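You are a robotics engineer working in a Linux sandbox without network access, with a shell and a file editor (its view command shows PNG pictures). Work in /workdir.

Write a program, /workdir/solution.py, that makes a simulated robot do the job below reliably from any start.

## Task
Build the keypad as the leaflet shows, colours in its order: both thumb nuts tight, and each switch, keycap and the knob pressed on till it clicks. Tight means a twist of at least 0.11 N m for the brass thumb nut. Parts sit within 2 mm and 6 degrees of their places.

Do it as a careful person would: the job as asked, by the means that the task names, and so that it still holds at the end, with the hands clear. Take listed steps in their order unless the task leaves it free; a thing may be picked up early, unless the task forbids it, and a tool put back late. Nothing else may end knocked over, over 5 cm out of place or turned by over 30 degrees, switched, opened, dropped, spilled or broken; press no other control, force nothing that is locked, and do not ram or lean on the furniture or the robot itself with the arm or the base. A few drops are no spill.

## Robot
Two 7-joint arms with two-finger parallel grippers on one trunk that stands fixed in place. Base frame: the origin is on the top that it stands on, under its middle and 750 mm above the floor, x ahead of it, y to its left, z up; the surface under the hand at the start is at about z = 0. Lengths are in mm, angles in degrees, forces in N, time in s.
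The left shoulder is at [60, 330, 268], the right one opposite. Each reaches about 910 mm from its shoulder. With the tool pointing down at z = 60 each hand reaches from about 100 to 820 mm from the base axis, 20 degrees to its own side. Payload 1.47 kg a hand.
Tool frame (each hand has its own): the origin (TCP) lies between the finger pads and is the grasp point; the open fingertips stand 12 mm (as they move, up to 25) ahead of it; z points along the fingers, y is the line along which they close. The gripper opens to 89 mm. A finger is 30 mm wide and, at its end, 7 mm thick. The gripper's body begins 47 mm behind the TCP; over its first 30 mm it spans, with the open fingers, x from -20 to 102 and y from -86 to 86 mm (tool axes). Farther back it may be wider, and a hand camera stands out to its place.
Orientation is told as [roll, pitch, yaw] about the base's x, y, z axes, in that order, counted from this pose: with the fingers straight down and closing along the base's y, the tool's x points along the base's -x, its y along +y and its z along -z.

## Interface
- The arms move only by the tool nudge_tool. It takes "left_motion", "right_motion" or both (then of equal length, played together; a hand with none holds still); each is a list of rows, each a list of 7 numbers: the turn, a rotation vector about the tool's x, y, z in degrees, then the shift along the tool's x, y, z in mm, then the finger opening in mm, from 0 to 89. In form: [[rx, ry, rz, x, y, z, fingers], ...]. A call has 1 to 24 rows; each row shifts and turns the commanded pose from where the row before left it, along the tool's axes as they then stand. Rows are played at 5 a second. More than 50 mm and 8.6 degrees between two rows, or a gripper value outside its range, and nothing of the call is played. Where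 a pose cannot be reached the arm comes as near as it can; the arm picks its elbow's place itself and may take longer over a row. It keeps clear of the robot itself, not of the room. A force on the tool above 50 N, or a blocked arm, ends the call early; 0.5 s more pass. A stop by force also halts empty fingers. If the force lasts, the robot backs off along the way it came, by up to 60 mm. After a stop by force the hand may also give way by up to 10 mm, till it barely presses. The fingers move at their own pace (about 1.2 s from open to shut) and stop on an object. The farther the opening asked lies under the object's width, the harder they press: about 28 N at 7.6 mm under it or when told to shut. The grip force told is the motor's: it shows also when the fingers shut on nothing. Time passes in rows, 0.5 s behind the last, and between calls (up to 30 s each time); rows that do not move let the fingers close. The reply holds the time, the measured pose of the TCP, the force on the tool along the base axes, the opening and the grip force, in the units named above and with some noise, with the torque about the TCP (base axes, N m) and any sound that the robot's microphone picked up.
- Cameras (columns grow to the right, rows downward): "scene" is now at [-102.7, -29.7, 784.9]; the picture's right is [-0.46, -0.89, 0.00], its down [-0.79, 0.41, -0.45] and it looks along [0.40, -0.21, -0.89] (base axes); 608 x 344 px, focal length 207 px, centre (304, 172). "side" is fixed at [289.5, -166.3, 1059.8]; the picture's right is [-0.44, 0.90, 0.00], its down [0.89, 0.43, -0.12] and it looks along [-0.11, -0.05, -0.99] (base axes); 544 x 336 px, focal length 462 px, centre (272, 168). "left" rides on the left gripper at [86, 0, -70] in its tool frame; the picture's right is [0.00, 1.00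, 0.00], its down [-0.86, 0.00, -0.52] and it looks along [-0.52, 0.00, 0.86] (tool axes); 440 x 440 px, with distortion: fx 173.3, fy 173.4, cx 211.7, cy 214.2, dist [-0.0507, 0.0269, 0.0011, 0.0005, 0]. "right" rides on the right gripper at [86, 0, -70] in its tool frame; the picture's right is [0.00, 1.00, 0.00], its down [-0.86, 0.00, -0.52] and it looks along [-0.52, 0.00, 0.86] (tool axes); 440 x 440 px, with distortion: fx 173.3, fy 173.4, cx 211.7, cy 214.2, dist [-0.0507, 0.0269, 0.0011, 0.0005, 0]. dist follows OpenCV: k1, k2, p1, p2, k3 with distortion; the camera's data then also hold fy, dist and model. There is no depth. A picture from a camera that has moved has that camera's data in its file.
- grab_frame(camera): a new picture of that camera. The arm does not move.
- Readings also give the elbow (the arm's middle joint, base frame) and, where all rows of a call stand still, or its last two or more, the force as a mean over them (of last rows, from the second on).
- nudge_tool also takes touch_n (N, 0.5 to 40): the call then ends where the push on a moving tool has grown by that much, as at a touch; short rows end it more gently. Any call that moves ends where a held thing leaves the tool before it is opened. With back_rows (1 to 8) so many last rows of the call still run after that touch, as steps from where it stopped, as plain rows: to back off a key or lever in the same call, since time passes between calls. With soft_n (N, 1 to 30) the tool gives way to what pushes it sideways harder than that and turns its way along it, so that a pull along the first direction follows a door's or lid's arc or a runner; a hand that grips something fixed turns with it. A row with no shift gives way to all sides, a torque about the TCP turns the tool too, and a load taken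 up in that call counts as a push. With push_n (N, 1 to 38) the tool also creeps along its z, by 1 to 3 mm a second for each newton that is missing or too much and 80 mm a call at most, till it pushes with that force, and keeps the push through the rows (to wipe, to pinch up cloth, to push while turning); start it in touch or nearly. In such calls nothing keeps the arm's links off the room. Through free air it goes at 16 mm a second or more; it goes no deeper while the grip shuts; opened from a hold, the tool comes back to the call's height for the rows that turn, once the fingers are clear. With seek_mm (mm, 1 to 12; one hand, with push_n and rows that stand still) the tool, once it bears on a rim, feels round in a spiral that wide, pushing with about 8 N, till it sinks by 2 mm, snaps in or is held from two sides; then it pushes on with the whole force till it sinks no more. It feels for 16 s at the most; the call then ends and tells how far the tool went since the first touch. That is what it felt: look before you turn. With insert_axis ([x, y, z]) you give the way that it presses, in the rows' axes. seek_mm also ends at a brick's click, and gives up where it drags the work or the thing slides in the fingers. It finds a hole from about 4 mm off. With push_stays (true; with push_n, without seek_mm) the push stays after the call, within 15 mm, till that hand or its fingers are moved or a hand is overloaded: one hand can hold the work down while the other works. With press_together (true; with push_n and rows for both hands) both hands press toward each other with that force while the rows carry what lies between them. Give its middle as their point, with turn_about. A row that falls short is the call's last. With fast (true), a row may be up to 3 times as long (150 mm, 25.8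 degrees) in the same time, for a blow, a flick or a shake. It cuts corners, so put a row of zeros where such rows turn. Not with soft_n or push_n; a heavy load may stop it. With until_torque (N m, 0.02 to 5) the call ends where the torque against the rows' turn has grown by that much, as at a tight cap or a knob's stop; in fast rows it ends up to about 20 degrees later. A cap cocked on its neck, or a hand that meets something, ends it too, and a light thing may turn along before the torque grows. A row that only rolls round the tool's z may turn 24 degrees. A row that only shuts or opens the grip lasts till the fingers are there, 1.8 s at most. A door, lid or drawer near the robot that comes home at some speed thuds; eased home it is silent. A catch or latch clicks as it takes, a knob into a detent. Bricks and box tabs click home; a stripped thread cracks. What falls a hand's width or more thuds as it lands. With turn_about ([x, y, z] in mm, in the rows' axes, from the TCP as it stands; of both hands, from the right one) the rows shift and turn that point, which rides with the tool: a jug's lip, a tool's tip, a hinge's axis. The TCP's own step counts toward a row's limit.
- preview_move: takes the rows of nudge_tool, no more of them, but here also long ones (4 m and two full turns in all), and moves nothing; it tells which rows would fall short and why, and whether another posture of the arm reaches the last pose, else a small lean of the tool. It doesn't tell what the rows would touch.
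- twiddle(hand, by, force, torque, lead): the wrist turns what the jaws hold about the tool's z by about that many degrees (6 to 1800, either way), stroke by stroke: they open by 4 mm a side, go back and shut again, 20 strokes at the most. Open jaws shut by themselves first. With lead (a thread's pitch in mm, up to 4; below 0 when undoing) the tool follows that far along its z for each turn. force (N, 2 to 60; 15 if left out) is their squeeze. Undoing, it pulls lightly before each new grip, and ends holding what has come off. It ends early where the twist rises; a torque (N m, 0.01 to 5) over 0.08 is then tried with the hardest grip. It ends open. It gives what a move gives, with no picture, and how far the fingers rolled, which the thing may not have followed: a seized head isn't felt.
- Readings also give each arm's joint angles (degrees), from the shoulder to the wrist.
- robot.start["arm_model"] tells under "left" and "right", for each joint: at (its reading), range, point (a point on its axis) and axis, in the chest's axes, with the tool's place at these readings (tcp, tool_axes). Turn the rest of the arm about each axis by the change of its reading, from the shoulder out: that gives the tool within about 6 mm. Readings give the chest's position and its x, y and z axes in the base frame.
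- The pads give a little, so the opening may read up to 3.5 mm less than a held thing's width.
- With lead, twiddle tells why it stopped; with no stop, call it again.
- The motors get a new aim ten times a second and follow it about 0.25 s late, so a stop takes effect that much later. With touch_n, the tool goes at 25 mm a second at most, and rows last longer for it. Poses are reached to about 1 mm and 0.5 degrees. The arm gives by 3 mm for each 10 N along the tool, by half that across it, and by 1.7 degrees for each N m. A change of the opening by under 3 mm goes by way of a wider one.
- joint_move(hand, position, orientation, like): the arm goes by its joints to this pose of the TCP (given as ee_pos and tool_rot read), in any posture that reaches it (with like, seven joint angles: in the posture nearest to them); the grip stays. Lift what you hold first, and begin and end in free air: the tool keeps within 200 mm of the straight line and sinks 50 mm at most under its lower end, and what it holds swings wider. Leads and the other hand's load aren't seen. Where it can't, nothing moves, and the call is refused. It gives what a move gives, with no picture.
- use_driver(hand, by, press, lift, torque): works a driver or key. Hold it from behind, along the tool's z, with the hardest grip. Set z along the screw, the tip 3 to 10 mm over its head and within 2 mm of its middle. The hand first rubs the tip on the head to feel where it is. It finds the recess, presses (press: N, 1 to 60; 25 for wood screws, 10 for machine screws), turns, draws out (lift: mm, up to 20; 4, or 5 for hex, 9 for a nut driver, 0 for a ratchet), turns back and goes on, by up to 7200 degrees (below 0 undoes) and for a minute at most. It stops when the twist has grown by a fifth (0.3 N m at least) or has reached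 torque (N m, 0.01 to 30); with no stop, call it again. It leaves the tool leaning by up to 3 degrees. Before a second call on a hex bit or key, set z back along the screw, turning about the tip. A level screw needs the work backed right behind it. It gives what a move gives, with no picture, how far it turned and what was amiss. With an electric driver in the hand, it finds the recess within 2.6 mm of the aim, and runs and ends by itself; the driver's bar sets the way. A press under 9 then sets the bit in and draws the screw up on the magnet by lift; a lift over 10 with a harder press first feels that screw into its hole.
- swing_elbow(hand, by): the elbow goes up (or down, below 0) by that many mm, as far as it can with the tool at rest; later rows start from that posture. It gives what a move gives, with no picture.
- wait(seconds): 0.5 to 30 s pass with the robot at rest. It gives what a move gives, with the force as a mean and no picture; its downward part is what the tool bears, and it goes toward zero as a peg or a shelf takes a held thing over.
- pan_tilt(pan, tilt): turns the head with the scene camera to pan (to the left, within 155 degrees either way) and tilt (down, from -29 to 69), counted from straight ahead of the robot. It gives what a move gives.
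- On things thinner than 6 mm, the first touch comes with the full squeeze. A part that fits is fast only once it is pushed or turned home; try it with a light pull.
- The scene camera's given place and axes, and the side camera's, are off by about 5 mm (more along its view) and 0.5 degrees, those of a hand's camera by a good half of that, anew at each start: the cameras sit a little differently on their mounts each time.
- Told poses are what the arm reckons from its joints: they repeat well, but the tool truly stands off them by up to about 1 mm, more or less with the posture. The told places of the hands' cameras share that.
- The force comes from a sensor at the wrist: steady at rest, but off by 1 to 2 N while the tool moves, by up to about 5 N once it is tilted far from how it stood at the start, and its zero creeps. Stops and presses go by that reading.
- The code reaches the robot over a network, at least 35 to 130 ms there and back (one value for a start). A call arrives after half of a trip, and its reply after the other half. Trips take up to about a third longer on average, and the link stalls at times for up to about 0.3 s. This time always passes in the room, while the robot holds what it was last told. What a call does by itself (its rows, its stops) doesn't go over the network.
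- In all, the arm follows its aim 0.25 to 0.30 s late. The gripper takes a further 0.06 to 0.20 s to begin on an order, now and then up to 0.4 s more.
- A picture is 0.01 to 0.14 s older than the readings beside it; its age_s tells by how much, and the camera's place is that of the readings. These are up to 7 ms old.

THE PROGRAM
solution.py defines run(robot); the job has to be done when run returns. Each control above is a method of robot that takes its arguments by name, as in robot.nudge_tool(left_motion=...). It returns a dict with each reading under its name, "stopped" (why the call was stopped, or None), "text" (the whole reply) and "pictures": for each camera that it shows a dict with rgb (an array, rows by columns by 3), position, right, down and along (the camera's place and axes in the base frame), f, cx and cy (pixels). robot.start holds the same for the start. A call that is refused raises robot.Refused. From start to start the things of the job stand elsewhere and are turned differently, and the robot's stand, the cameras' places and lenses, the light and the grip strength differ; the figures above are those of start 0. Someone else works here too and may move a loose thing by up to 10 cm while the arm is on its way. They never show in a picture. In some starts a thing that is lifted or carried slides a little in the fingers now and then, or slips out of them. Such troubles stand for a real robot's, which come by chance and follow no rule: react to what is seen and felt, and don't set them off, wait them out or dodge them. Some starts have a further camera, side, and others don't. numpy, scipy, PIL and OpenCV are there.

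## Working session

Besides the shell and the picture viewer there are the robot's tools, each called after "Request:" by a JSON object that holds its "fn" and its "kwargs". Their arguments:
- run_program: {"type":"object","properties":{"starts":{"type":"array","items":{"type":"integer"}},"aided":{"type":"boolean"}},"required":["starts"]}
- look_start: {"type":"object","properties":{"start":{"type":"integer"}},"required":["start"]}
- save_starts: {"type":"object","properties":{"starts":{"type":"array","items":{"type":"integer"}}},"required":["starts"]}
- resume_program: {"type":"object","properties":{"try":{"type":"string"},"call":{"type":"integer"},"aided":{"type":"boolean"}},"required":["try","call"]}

Start 0 reads:
clock: 0.0
left_ee_pos: [463.0, -12.7, 347.0]
left_tool_rot: [0.0, 0.0, 0.0]
left_wrist_force: [0.0, 0.0, 0.0]
left_torque: [0.0, 0.0, 0.0]
left_gripper_width: 88.9
left_grip_force: 0.1
left_joint angles: [31.3, 10.6, 10.4, 84.6, -2.0, 85.0, -138.3]
left_elbow: [145.1, 266.9, 546.9]
right_ee_pos: [68.0, -730.3, 321.5]
right_tool_rot: [0.0, 0.0, 0.0]
right_wrist_force: [0.0, 0.0, 0.0]
right_torque: [0.0, 0.0, 0.0]
right_gripper_width: 88.9
right_grip_force: 0.0
right_joint angles: [-85.4, -15.3, -3.0, 117.4, -0.8, 77.9, 91.9]
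right_elbow: [55.1, -303.8, 564.1]
chest position: [0.0, -0.2, 267.9]
chest axes: [[1.0, 0.0, 0.0], [0.0, 1.0, 0.0], [0.0, 0.0, 1.0]]
head pan, tilt: [-27.5, 63.1]
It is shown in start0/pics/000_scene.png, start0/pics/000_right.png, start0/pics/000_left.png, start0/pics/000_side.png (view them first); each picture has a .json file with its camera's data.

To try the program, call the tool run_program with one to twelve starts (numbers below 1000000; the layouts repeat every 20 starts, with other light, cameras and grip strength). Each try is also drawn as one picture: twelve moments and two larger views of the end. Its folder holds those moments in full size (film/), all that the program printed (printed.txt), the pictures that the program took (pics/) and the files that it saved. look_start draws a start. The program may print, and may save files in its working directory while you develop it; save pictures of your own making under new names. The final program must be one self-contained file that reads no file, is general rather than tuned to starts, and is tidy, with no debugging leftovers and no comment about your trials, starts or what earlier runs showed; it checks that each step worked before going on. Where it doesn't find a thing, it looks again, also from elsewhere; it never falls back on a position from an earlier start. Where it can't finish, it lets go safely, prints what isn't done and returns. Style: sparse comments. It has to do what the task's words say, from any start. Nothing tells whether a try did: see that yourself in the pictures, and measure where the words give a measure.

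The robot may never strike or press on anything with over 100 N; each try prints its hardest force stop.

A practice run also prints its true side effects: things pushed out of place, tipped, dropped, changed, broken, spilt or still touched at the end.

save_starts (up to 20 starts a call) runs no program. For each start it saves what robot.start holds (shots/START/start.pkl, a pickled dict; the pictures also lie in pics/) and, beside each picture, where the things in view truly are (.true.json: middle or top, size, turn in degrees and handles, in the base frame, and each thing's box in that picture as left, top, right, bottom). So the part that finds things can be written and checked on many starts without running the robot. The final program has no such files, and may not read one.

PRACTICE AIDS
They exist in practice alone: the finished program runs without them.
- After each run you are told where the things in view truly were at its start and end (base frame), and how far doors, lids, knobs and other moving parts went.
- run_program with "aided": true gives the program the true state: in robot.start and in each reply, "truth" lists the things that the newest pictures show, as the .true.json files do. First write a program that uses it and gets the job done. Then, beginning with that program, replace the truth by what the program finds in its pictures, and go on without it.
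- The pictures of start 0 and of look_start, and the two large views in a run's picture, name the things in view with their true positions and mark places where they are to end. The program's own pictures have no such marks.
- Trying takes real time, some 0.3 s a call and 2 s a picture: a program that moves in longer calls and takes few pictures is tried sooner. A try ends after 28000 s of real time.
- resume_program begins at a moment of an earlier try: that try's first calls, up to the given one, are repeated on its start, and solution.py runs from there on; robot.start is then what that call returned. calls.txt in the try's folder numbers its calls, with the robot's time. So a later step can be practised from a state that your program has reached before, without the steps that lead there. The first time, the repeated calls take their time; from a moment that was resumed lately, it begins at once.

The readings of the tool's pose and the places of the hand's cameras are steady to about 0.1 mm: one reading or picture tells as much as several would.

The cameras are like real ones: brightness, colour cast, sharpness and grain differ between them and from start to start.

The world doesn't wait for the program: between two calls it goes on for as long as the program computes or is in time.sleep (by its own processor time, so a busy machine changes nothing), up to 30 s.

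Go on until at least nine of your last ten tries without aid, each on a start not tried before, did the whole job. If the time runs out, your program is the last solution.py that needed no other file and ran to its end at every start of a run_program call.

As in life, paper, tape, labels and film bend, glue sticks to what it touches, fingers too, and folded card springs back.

```bash
cd /workdir; ls -laR . | head -60; for f in start0/pics/*.json; do echo $f; cat $f; echo; done; nproc; free -g; python3 -c "import cv2, scipy, numpy; print(cv2.__version__, scipy.__version__, numpy.__version__)"
```

```text
.:
total 16
drwxr-xr-x  4 agent agent 4096 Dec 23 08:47 .
drwxr-xr-x 22 root  root  4096 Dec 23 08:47 ..
drwxr-xr-x  2 agent agent 4096 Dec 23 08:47 pics
drwxr-xr-x  3 agent agent 4096 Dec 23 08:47 start0

./pics:
total 8
drwxr-xr-x 2 agent agent 4096 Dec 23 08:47 .
drwxr-xr-x 4 agent agent 4096 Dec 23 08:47 ..

./start0:
total 12
drwxr-xr-x 3 agent agent 4096 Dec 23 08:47 .
drwxr-xr-x 4 agent agent 4096 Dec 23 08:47 ..
drwxr-xr-x 2 agent agent 4096 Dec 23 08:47 pics

./start0/pics:
total 1196
drwxr-xr-x 2 agent agent   4096 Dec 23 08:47 .
drwxr-xr-x 3 agent agent   4096 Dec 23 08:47 ..
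-rw-r--r-- 1 agent agent    268 Jan  1  1970 000_left.json
-rw-r--r-- 1 agent agent 304009 Jan  1  1970 000_left.png
-rw-r--r-- 1 agent agent    271 Jan  1  1970 000_right.json
-rw-r--r-- 1 agent agent 236716 Jan  1  1970 000_right.png
-rw-r--r-- 1 agent agent    195 Jan  1  1970 000_scene.json
-rw-r--r-- 1 agent agent 323279 Jan  1  1970 000_scene.png
-rw-r--r-- 1 agent agent    196 Jan  1  1970 000_side.json
-rw-r--r-- 1 agent agent 331051 Jan  1  1970 000_side.png
start0/pics/000_left.json
{"position": [376.9, -12.5, 416.1], "right": [-0.0, 1.0, 0.0002], "down": [0.8557, -0.0002, 0.5175], "along": [0.5175, 0.0002, -0.8557], "f": 173.3, "cx": 211.7, "cy": 214.2, "fy": 173.4, "dist": [-0.0507, 0.0269, 0.0011, 0.0005, 0], "model": "radial", "age_s": 0.082}
start0/pics/000_right.json
{"position": [-20.4, -731.4, 392.4], "right": [0.0003, 1.0, 0.0003], "down": [0.8562, -0.0004, 0.5166], "along": [0.5166, 0.0001, -0.8562], "f": 173.3, "cx": 211.7, "cy": 214.2, "fy": 173.4, "dist": [-0.0507, 0.0269, 0.0011, 0.0005, 0], "model": "radial", "age_s": 0.094}
start0/pics/000_scene.json
{"position": [-102.7, -29.7, 784.9], "right": [-0.461, -0.8874, 0.0], "down": [-0.7915, 0.4112, -0.4521], "along": [0.4012, -0.2084, -0.892], "f": 207.4, "cx": 304.0, "cy": 172.0, "age_s": 0.102}
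start0/pics/000_side.json
{"position": [289.5, -166.3, 1059.8], "right": [-0.4355, 0.9002, 0.0], "down": [0.894, 0.4325, -0.1173], "along": [-0.1056, -0.0511, -0.9931], "f": 461.6, "cx": 272.0, "cy": 168.0, "age_s": 0.097}
2
               total        used        free      shared  buff/cache   available
Mem:               3           0           3           0           0           3
Swap:              0           0           0
4.12.0 1.16.1 2.3.5
```

View /workdir/start0/pics/000_scene.png

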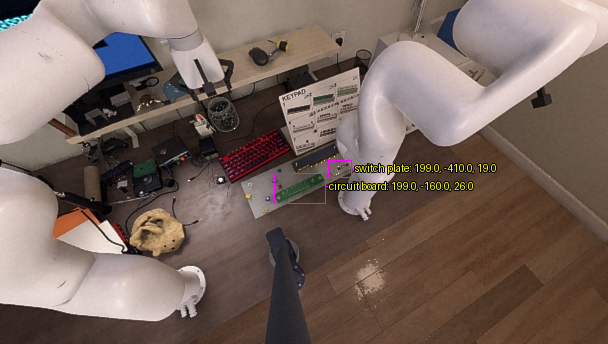

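View /workdir/start0/pics/000_right.png

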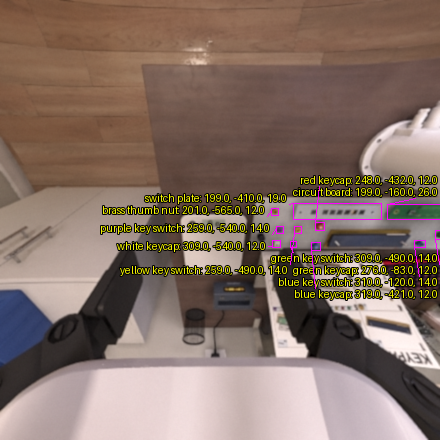

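View /workdir/start0/pics/000_left.png

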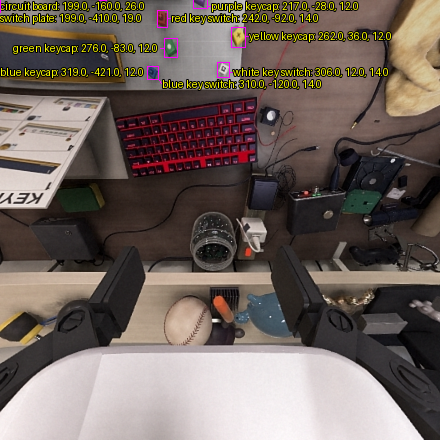

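View /workdir/start0/pics/000_side.png

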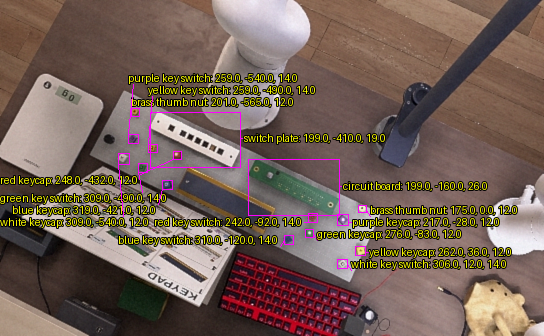

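Request:
{"fn": "save_starts", "kwargs": {"starts": [0,1,2,3,4,5,6,7,8,9,10,11,12,13,14,15,16,17,18,19]}}

```text
shots/0: start.pkl, pics/000_scene.true.json, pics/000_right.true.json, pics/000_left.true.json, pics/000_side.true.json
shots/1: start.pkl, pics/000_scene.true.json, pics/000_right.true.json, pics/000_left.true.json, pics/000_side.true.json
shots/2: start.pkl, pics/000_scene.true.json, pics/000_right.true.json, pics/000_left.true.json, pics/000_side.true.json
shots/3: start.pkl, pics/000_scene.true.json, pics/000_right.true.json, pics/000_left.true.json, pics/000_side.true.json
shots/4: start.pkl, pics/000_scene.true.json, pics/000_right.true.json, pics/000_left.true.json, pics/000_side.true.json
shots/5: start.pkl, pics/000_scene.true.json, pics/000_right.true.json, pics/000_left.true.json, pics/000_side.true.json
shots/6: start.pkl, pics/000_scene.true.json, pics/000_right.true.json, pics/000_left.true.json, pics/000_side.true.json
shots/7: start.pkl, pics/000_scene.true.json, pics/000_right.true.json, pics/000_left.true.json, pics/000_side.true.json
shots/8: start.pkl, pics/000_scene.true.json, pics/000_right.true.json, pics/000_left.true.json, pics/000_side.true.json
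shots/9: start.pkl, pics/000_scene.true.json, pics/000_right.true.json, pics/000_left.true.json, pics/000_side.true.json
shots/10: start.pkl, pics/000_scene.true.json, pics/000_right.true.json, pics/000_left.true.json, pics/000_side.true.json
shots/11: start.pkl, pics/000_scene.true.json, pics/000_right.true.json, pics/000_left.true.json, pics/000_side.true.json
shots/12: start.pkl, pics/000_scene.true.json, pics/000_right.true.json, pics/000_left.true.json, pics/000_side.true.json
shots/13: start.pkl, pics/000_scene.true.json, pics/000_right.true.json, pics/000_left.true.json, pics/000_side.true.json
shots/14: start.pkl, pics/000_scene.true.json, pics/000_right.true.json, pics/000_left.true.json, pics/000_side.true.json
shots/15: start.pkl, pics/000_scene.true.json, pics/000_right.true.json, pics/000_left.true.json, pics/000_side.true.json
shots/16: start.pkl, pics/000_scene.true.json, pics/000_right.true.json, pics/000_left.true.json, pics/000_side.true.json
shots/17: start.pkl, pics/000_scene.true.json, pics/000_right.true.json, pics/000_left.true.json, pics/000_side.true.json
shots/18: start.pkl, pics/000_scene.true.json, pics/000_right.true.json, pics/000_left.true.json, pics/000_side.true.json
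shots/19: start.pkl, pics/000_scene.true.json, pics/000_right.true.json, pics/000_left.true.json, pics/000_side.true.json
```

```bash
cd /workdir; ls -R shots/0; for c in scene side right left; do echo $c; cat shots/0/pics/000_$c.true.json; echo; done; python3 -c "
import pickle
s=pickle.load(open('shots/0/start.pkl','rb'))
for k,v in s.items():
    if k=='pictures':
        for c,p in v.items(): print(c,{a:(b if a!='rgb' else b.shape) for a,b in p.items()})
    else: print(k,v)
"
```

```text
shots/0:
pics
start.pkl

shots/0/pics:
000_left.json
000_left.png
000_left.true.json
000_right.json
000_right.png
000_right.true.json
000_scene.json
000_scene.png
000_scene.true.json
000_side.json
000_side.png
000_side.true.json
scene
{"time_s": 0.0, "things": [{"name": "circuit board", "centre": [199.0, -160.0, 26.0], "size": [210.0, 42.0, 21.0], "yaw": -90.0, "tilt": 0, "foot_top_z": [16.0, 37.0], "box": [274, 173, 325, 203]}, {"name": "switch plate", "centre": [199.0, -410.0, 19.0], "size": [210.0, 42.0, 5.0], "yaw": -90.0, "tilt": 0, "foot_top_z": [16.0, 21.0], "box": [328, 160, 351, 177]}, {"name": "brass thumb nut", "centre": [175.0, 0.0, 12.0], "size": [16.0, 16.0, 11.0], "yaw": -63.0, "tilt": 0, "foot_top_z": [6.0, 17.0]}, {"name": "brass thumb nut", "centre": [201.0, -565.0, 12.0], "size": [16.0, 16.0, 11.0], "yaw": -90.0, "tilt": 0, "foot_top_z": [6.0, 17.0]}, {"name": "green key switch", "centre": [309.0, -490.0, 14.0], "size": [16.0, 16.0, 15.0], "yaw": -86.0, "tilt": 0, "foot_top_z": [6.0, 21.0]}, {"name": "green keycap", "centre": [276.0, -83.0, 12.0], "size": [18.0, 18.0, 12.0], "yaw": 24.0, "tilt": 0, "foot_top_z": [6.0, 18.0]}, {"name": "red key switch", "centre": [242.0, -92.0, 14.0], "size": [16.0, 16.0, 15.0], "yaw": 170.0, "tilt": 0, "foot_top_z": [6.0, 21.0]},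 {"name": "red keycap", "centre": [248.0, -432.0, 12.0], "size": [18.0, 18.0, 12.0], "yaw": 23.0, "tilt": 0, "foot_top_z": [6.0, 18.0]}, {"name": "yellow key switch", "centre": [259.0, -490.0, 14.0], "size": [16.0, 16.0, 15.0], "yaw": -81.0, "tilt": 0, "foot_top_z": [6.0, 21.0]}, {"name": "yellow keycap", "centre": [262.0, 36.0, 12.0], "size": [18.0, 18.0, 12.0], "yaw": 127.0, "tilt": 0, "foot_top_z": [6.0, 18.0]}, {"name": "blue key switch", "centre": [310.0, -120.0, 14.0], "size": [16.0, 16.0, 15.0], "yaw": 56.0, "tilt": 0, "foot_top_z": [6.0, 21.0]}, {"name": "blue keycap", "centre": [319.0, -421.0, 12.0], "size": [18.0, 18.0, 12.0], "yaw": 42.0, "tilt": 0, "foot_top_z": [6.0, 18.0]}, {"name": "white key switch", "centre": [306.0, 12.0, 14.0], "size": [16.0, 16.0, 15.0], "yaw": -25.0, "tilt": 0, "foot_top_z": [6.0, 21.0]}, {"name": "white keycap", "centre": [309.0, -540.0, 12.0], "size": [18.0, 18.0, 12.0], "yaw": -96.0, "tilt": 0, "foot_top_z": [6.0, 18.0]}, {"name": "purple key switch", "centre": [259.0, -540.0, 14.0], "size": [16.0, 16.0, 15.0], "yaw": -100.0, "tilt": 0, "foot_top_z": [6.0, 21.0]}, {"name": "purple keycap", "centre": [217.0, -28.0, 12.0], "size": [18.0, 18.0, 12.0], "yaw": -18.0, "tilt": 0, "foot_top_z": [6.0, 18.0]}]}
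side
{"time_s": 0.0, "things": [{"name": "circuit board", "centre": [199.0, -160.0, 26.0], "size": [210.0, 42.0, 21.0], "yaw": -90.0, "tilt": 0, "foot_top_z": [16.0, 37.0], "box": [248, 159, 339, 215]}, {"name": "switch plate", "centre": [199.0, -410.0, 19.0], "size": [210.0, 42.0, 5.0], "yaw": -90.0, "tilt": 0, "foot_top_z": [16.0, 21.0], "box": [150, 112, 240, 167]}, {"name": "brass thumb nut", "centre": [175.0, 0.0, 12.0], "size": [16.0, 16.0, 11.0], "yaw": -63.0, "tilt": 0, "foot_top_z": [6.0, 17.0], "box": [358, 205, 366, 212]}, {"name": "brass thumb nut", "centre": [201.0, -565.0, 12.0], "size": [16.0, 16.0, 11.0], "yaw": -90.0, "tilt": 0, "foot_top_z": [6.0, 17.0], "box": [131, 108, 139, 116]}, {"name": "green key switch", "centre": [309.0, -490.0, 14.0], "size": [16.0, 16.0, 15.0], "yaw": -86.0, "tilt": 0, "foot_top_z": [6.0, 21.0], "box": [138, 163, 147, 172]}, {"name": "green keycap", "centre": [276.0, -83.0, 12.0], "size": [18.0, 18.0, 12.0], "yaw": 24.0, "tilt": 0, "foot_top_z": [6.0, 18.0], "box": [305, 229, 313, 237]}, {"name": "red key switch", "centre": [242.0, -92.0, 14.0], "size": [16.0, 16.0, 15.0], "yaw": 170.0, "tilt": 0, "foot_top_z": [6.0, 21.0], "box": [308, 213, 317, 222]}, {"name": "red keycap", "centre": [248.0, -432.0, 12.0], "size": [18.0, 18.0, 12.0], "yaw": 23.0, "tilt": 0, "foot_top_z": [6.0, 18.0], "box": [173, 151, 181, 159]}, {"name": "yellow key switch", "centre": [259.0, -490.0, 14.0], "size": [16.0, 16.0, 15.0], "yaw": -81.0, "tilt": 0, "foot_top_z": [6.0, 21.0], "box": [148, 144, 157, 152]}, {"name": "yellow keycap", "centre": [262.0, 36.0, 12.0], "size": [18.0, 18.0, 12.0], "yaw": 127.0, "tilt": 0, "foot_top_z": [6.0, 18.0], "box": [355, 246, 365, 255]}, {"name": "blue key switch", "centre": [310.0, -120.0, 14.0], "size": [16.0, 16.0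, 15.0], "yaw": 56.0, "tilt": 0, "foot_top_z": [6.0, 21.0], "box": [284, 235, 293, 244]}, {"name": "blue keycap", "centre": [319.0, -421.0, 12.0], "size": [18.0, 18.0, 12.0], "yaw": 42.0, "tilt": 0, "foot_top_z": [6.0, 18.0], "box": [162, 180, 172, 189]}, {"name": "white key switch", "centre": [306.0, 12.0, 14.0], "size": [16.0, 16.0, 15.0], "yaw": -25.0, "tilt": 0, "foot_top_z": [6.0, 21.0], "box": [337, 259, 347, 268]}, {"name": "white keycap", "centre": [309.0, -540.0, 12.0], "size": [18.0, 18.0, 12.0], "yaw": -96.0, "tilt": 0, "foot_top_z": [6.0, 18.0], "box": [118, 153, 129, 164]}, {"name": "purple key switch", "centre": [259.0, -540.0, 14.0], "size": [16.0, 16.0, 15.0], "yaw": -100.0, "tilt": 0, "foot_top_z": [6.0, 21.0], "box": [128, 134, 138, 143]}, {"name": "purple keycap", "centre": [217.0, -28.0, 12.0], "size": [18.0, 18.0, 12.0], "yaw": -18.0, "tilt": 0, "foot_top_z": [6.0, 18.0], "box": [337, 214, 348, 225]}]}
right
{"time_s": 0.0, "things": [{"name": "circuit board", "centre": [199.0, -160.0, 26.0], "size": [210.0, 42.0, 21.0], "yaw": -90.0, "tilt": 0, "foot_top_z": [16.0, 37.0], "box": [387, 204, 443, 219]}, {"name": "switch plate", "centre": [199.0, -410.0, 19.0], "size": [210.0, 42.0, 5.0], "yaw": -90.0, "tilt": 0, "foot_top_z": [16.0, 21.0], "box": [293, 203, 381, 219]}, {"name": "brass thumb nut", "centre": [175.0, 0.0, 12.0], "size": [16.0, 16.0, 11.0], "yaw": -63.0, "tilt": 0, "foot_top_z": [6.0, 17.0]}, {"name": "brass thumb nut", "centre": [201.0, -565.0, 12.0], "size": [16.0, 16.0, 11.0], "yaw": -90.0, "tilt": 0, "foot_top_z": [6.0, 17.0], "box": [271, 208, 278, 215]}, {"name": "green key switch", "centre": [309.0, -490.0, 14.0], "size": [16.0, 16.0, 15.0], "yaw": -86.0, "tilt": 0, "foot_top_z": [6.0, 21.0], "box": [290, 241, 296, 247]}, {"name":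 "green keycap", "centre": [276.0, -83.0, 12.0], "size": [18.0, 18.0, 12.0], "yaw": 24.0, "tilt": 0, "foot_top_z": [6.0, 18.0], "box": [435, 230, 443, 239]}, {"name": "red key switch", "centre": [242.0, -92.0, 14.0], "size": [16.0, 16.0, 15.0], "yaw": 170.0, "tilt": 0, "foot_top_z": [6.0, 21.0]}, {"name": "red keycap", "centre": [248.0, -432.0, 12.0], "size": [18.0, 18.0, 12.0], "yaw": 23.0, "tilt": 0, "foot_top_z": [6.0, 18.0], "box": [315, 222, 324, 230]}, {"name": "yellow key switch", "centre": [259.0, -490.0, 14.0], "size": [16.0, 16.0, 15.0], "yaw": -81.0, "tilt": 0, "foot_top_z": [6.0, 21.0], "box": [294, 226, 301, 233]}, {"name": "yellow keycap", "centre": [262.0, 36.0, 12.0], "size": [18.0, 18.0, 12.0], "yaw": 127.0, "tilt": 0, "foot_top_z": [6.0, 18.0]}, {"name": "blue key switch", "centre": [310.0, -120.0, 14.0], "size": [16.0, 16.0, 15.0], "yaw": 56.0, "tilt": 0, "foot_top_z": [6.0, 21.0], "box": [414, 240, 425, 247]}, {"name": "blue keycap", "centre": [319.0, -421.0, 12.0], "size": [18.0, 18.0, 12.0], "yaw": 42.0, "tilt": 0, "foot_top_z": [6.0, 18.0], "box": [311, 242, 320, 250]}, {"name": "white key switch", "centre": [306.0, 12.0, 14.0], "size": [16.0, 16.0, 15.0], "yaw": -25.0, "tilt": 0, "foot_top_z": [6.0, 21.0]}, {"name": "white keycap", "centre": [309.0, -540.0, 12.0], "size": [18.0, 18.0, 12.0], "yaw": -96.0, "tilt": 0, "foot_top_z": [6.0, 18.0], "box": [272, 240, 280, 247]}, {"name": "purple key switch", "centre": [259.0, -540.0, 14.0], "size": [16.0, 16.0, 15.0], "yaw": -100.0, "tilt": 0, "foot_top_z": [6.0, 21.0], "box": [276, 226, 283, 233]}, {"name": "purple keycap", "centre": [217.0, -28.0, 12.0], "size": [18.0, 18.0, 12.0], "yaw": -18.0, "tilt": 0, "foot_top_z": [6.0, 18.0]}]}
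left
{"time_s": 0.0, "things": [{"name": "circuit board", "centre": [199.0, -160.0, 26.0], "size": [210.0, 42.0, 21.0], "yaw": -90.0, "tilt": 0, "foot_top_z": [16.0, 37.0], "box": [30, -31, 182, -5]}, {"name": "switch plate", "centre": [199.0, -410.0, 19.0], "size": [210.0, 42.0, 5.0], "yaw": -90.0, "tilt": 0, "foot_top_z": [16.0, 21.0], "box": [-56, -53, 4, -24]}, {"name": "brass thumb nut", "centre": [175.0, 0.0, 12.0], "size": [16.0, 16.0, 11.0], "yaw": -63.0, "tilt": 0, "foot_top_z": [6.0, 17.0]}, {"name": "brass thumb nut", "centre": [201.0, -565.0, 12.0], "size": [16.0, 16.0, 11.0], "yaw": -90.0, "tilt": 0, "foot_top_z": [6.0, 17.0]}, {"name": "green key switch", "centre": [309.0, -490.0, 14.0], "size": [16.0, 16.0, 15.0], "yaw": -86.0, "tilt": 0, "foot_top_z": [6.0, 21.0]}, {"name": "green keycap", "centre": [276.0, -83.0, 12.0], "size": [18.0, 18.0, 12.0], "yaw": 24.0, "tilt": 0, "foot_top_z": [6.0, 18.0], "box": [164, 38, 177, 57]}, {"name": "red key switch", "centre": [242.0, -92.0, 14.0], "size": [16.0, 16.0, 15.0], "yaw": 170.0, "tilt": 0, "foot_top_z": [6.0, 21.0], "box": [157, 10, 167, 27]}, {"name": "red keycap", "centre": [248.0, -432.0, 12.0], "size": [18.0, 18.0, 12.0], "yaw": 23.0, "tilt": 0, "foot_top_z": [6.0, 18.0]}, {"name": "yellow key switch", "centre": [259.0, -490.0, 14.0], "size": [16.0, 16.0, 15.0], "yaw": -81.0, "tilt": 0, "foot_top_z": [6.0, 21.0]}, {"name": "yellow keycap", "centre": [262.0, 36.0, 12.0], "size": [18.0, 18.0, 12.0], "yaw": 127.0, "tilt": 0, "foot_top_z": [6.0, 18.0], "box": [231, 27, 245, 47]}, {"name": "blue key switch", "centre": [310.0, -120.0, 14.0], "size": [16.0, 16.0, 15.0], "yaw": 56.0, "tilt": 0, "foot_top_z": [6.0, 21.0], "box": [147, 66, 158, 79]}, {"name": "blue keycap", "centre": [319.0, -421.0, 12.0], "size":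 [18.0, 18.0, 12.0], "yaw": 42.0, "tilt": 0, "foot_top_z": [6.0, 18.0], "box": [-29, 61, -4, 82]}, {"name": "white key switch", "centre": [306.0, 12.0, 14.0], "size": [16.0, 16.0, 15.0], "yaw": -25.0, "tilt": 0, "foot_top_z": [6.0, 21.0], "box": [217, 62, 229, 77]}, {"name": "white keycap", "centre": [309.0, -540.0, 12.0], "size": [18.0, 18.0, 12.0], "yaw": -96.0, "tilt": 0, "foot_top_z": [6.0, 18.0]}, {"name": "purple key switch", "centre": [259.0, -540.0, 14.0], "size": [16.0, 16.0, 15.0], "yaw": -100.0, "tilt": 0, "foot_top_z": [6.0, 21.0]}, {"name": "purple keycap", "centre": [217.0, -28.0, 12.0], "size": [18.0, 18.0, 12.0], "yaw": -18.0, "tilt": 0, "foot_top_z": [6.0, 18.0], "box": [193, -16, 207, 8]}]}
stopped None
text clock: 0.0
left_ee_pos: [463.0, -12.7, 347.0]
left_tool_rot: [0.0, 0.0, 0.0]
left_wrist_force: [0.0, 0.0, 0.0]
left_torque: [0.0, 0.0, 0.0]
left_gripper_width: 88.9
left_grip_force: 0.1
left_joint angles: [31.3, 10.6, 10.4, 84.6, -2.0, 85.0, -138.3]
left_elbow: [145.1, 266.9, 546.9]
right_ee_pos: [68.0, -730.3, 321.5]
right_tool_rot: [0.0, 0.0, 0.0]
right_wrist_force: [0.0, 0.0, 0.0]
right_torque: [0.0, 0.0, 0.0]
right_gripper_width: 88.9
right_grip_force: 0.0
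right_joint angles: [-85.4, -15.3, -3.0, 117.4, -0.8, 77.9, 91.9]
right_elbow: [55.1, -303.8, 564.1]
chest position: [0.0, -0.2, 267.9]
chest axes: [[1.0, 0.0, 0.0], [0.0, 1.0, 0.0], [0.0, 0.0, 1.0]]
head pan, tilt: [-27.5, 63.1]
clock 0.0
left_ee_pos [463.0, -12.7, 347.0]
left_tool_rot [0.0, 0.0, 0.0]
left_wrist_force [0.0, 0.0, 0.0]
left_torque [0.0, 0.0, 0.0]
left_gripper_width 88.9
left_grip_force 0.1
left_joint angles [31.3, 10.6, 10.4, 84.6, -2.0, 85.0, -138.3]
left_elbow [145.1, 266.9, 546.9]
right_ee_pos [68.0, -730.3, 321.5]
right_tool_rot [0.0, 0.0, 0.0]
right_wrist_force [0.0, 0.0, 0.0]
right_torque [0.0, 0.0, 0.0]
right_gripper_width 88.9
right_grip_force 0.0
right_joint angles [-85.4, -15.3, -3.0, 117.4, -0.8, 77.9, 91.9]
right_elbow [55.1, -303.8, 564.1]
chest position [0.0, -0.2, 267.9]
chest axes [[1.0, 0.0, 0.0], [0.0, 1.0, 0.0], [0.0, 0.0, 1.0]]
head pan, tilt [-27.5, 63.1]
scene {'position': array([-102.7,  -29.7,  784.9]), 'right': array([-0.461 , -0.8874,  0.    ]), 'down': array([-0.7915,  0.4112, -0.4521]), 'along': array([ 0.4012, -0.2084, -0.892 ]), 'f': 207.4, 'cx': 304.0, 'cy': 172.0, 'age_s': 0.102, 'rgb': (344, 608, 3)}
right {'position': array([ -20.4, -731.4,  392.4]), 'right': array([3.e-04, 1.e+00, 3.e-04]), 'down': array([ 8.562e-01, -4.000e-04,  5.166e-01]), 'along': array([ 5.166e-01,  1.000e-04, -8.562e-01]), 'f': 173.3, 'cx': 211.7, 'cy': 214.2, 'fy': 173.4, 'dist': array([-0.0507,  0.0269,  0.0011,  0.0005,  0.    ]), 'model': 'radial', 'age_s': 0.094, 'rgb': (440, 440, 3)}
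left {'position': array([376.9, -12.5, 416.1]), 'right': array([-0.e+00,  1.e+00,  2.e-04]), 'down': array([ 8.557e-01, -2.000e-04,  5.175e-01]), 'along': array([ 5.175e-01,  2.000e-04, -8.557e-01]), 'f': 173.3, 'cx': 211.7, 'cy': 214.2, 'fy': 173.4, 'dist': array([-0.0507,  0.0269,  0.0011,  0.0005,  0.    ]), 'model': 'radial', 'age_s': 0.082, 'rgb': (440, 440, 3)}
side {'position': array([ 289.5, -166.3, 1059.8]), 'right': array([-0.4355,  0.9002,  0.    ]), 'down': array([ 0.894 ,  0.4325, -0.1173]), 'along': array([-0.1056, -0.0511, -0.9931]), 'f': 461.6, 'cx': 272.0, 'cy': 168.0, 'age_s': 0.097, 'rgb': (336, 544, 3)}
arm_model {'left': {'at': [31.3, 10.61, 10.43, 84.57, -1.95, 84.97, -138.28], 'range': [[-175.0, 175.0], [-116.0, 118.0], [-175.0, 175.0], [-3.0, 181.0], [-175.0, 175.0], [-95.0, 178.0], [-175.0, 175.0]], 'point': [[60.0, 330.0, 0.0], [60.0, 330.0, 0.0], [106.1, 302.0, 288.0], [144.5, 267.5, 278.5], [406.0, 37.9, 325.8], [406.0, 37.9, 325.8], [462.8, -12.7, 228.9]], 'axis': [[0.0, 0.0, -1.0], [0.5195, 0.8545, 0.0], [-0.1573, 0.0956, -0.9829], [0.6629, 0.748, -0.0333], [-0.7436, 0.6629, 0.0872], [0.6655, 0.7464, 0.0006], [-0.0008, -0.0001, 1.0]], 'slides': [False, False, False, False, False, False, False], 'tcp': [462.9, -12.7, 79.1], 'tool_axes': [[-1.0, 0.0, -0.0008], [0.0, 1.0, 0.0001], [0.0008, 0.0001, -1.0]]}, 'right': {'at': [-85.38, -15.31, -2.99, 117.41, -0.82, 77.9, 91.92], 'range': [[-175.0, 175.0], [-116.0, 118.0], [-175.0, 175.0], [-3.0, 181.0], [-175.0, 175.0], [-95.0, 178.0], [-175.0, 175.0]], 'point': [[60.0, -330.0, 0.0], [60.0, -330.0, 0.0], [53.8, -252.9, 282.6], [55.1, -303.5, 296.5], [65.7, -654.5, 300.4], [65.7, -654.5, 300.4], [68.3, -730.4, 203.4]], 'axis': [[0.0, 0.0, 1.0], [0.9967, 0.0806, 0.0], [-0.0213, 0.2632, 0.9645], [0.9994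, 0.0304, 0.0138], [0.0326, -0.9772, -0.2099], [0.9994, 0.0334, -0.0001], [-0.0002, 0.0002, -1.0]], 'slides': [False, False, False, False, False, False, False], 'tcp': [68.2, -730.4, 53.6], 'tool_axes': [[-1.0, 0.0002, 0.0001], [0.0002, 1.0, 0.0002], [-0.0002, 0.0002, -1.0]]}}
```

```bash
cd /workdir; mkdir -p tmp; cat > tools.py <<'E'
import pickle, json, glob, numpy as np, cv2
from PIL import Image
def start(i): return pickle.load(open(f'/workdir/shots/{i}/start.pkl','rb'))
def truth(i):
    d={}
    for f in glob.glob(f'/workdir/shots/{i}/pics/*.true.json'):
        for t in json.load(open(f))['things']:
            d[(t['name'],tuple(t['centre']))]=t
    return list(d.values())
def up(img,k,box=None):
    if box: img=img[box[1]:box[3],box[0]:box[2]]
    return cv2.resize(img,None,fx=k,fy=k,interpolation=cv2.INTER_CUBIC)
def save(img,name): Image.fromarray(np.clip(img,0,255).astype(np.uint8)).save('/workdir/tmp/'+name+'.png')
E
python3 -c "
from tools import *
s=start(0)
save(up(s['pictures']['side']['rgb'],4,(70,70,390,320)),'a')
save(up(s['pictures']['scene']['rgb'],7,(220,55,390,225)),'b')
for i in range(20):
    s=start(i)
    print(i,list(s['pictures']),s['left_ee_pos'],s['left_tool_rot'],s['right_ee_pos'],s['right_tool_rot'],s['head pan, tilt'],s['chest position'])
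    print('   ',[(t['name'],t['centre'],t['yaw'],t['size']) for t in truth(i) if 'board' in t['name'] or 'plate' in t['name']], len(truth(i)))
"
```

```text
0 ['scene', 'right', 'left', 'side'] [463.0, -12.7, 347.0] [0.0, 0.0, 0.0] [68.0, -730.3, 321.5] [0.0, 0.0, 0.0] [-27.5, 63.1] [0.0, -0.2, 267.9]
    [('circuit board', [199.0, -160.0, 26.0], -90.0, [210.0, 42.0, 21.0]), ('switch plate', [199.0, -410.0, 19.0], -90.0, [210.0, 42.0, 5.0])] 16Traceback (most recent call last):
  File "<string>", line 8, in <module>
    print(i,list(s['pictures']),s['left_ee_pos'],s['left_tool_rot'],s['right_ee_pos'],s['right_tool_rot'],s['head pan, tilt'],s['chest position'])
                                                                                                          ~^^^^^^^^^^^^^^^^^^
KeyError: 'head pan, tilt'
```

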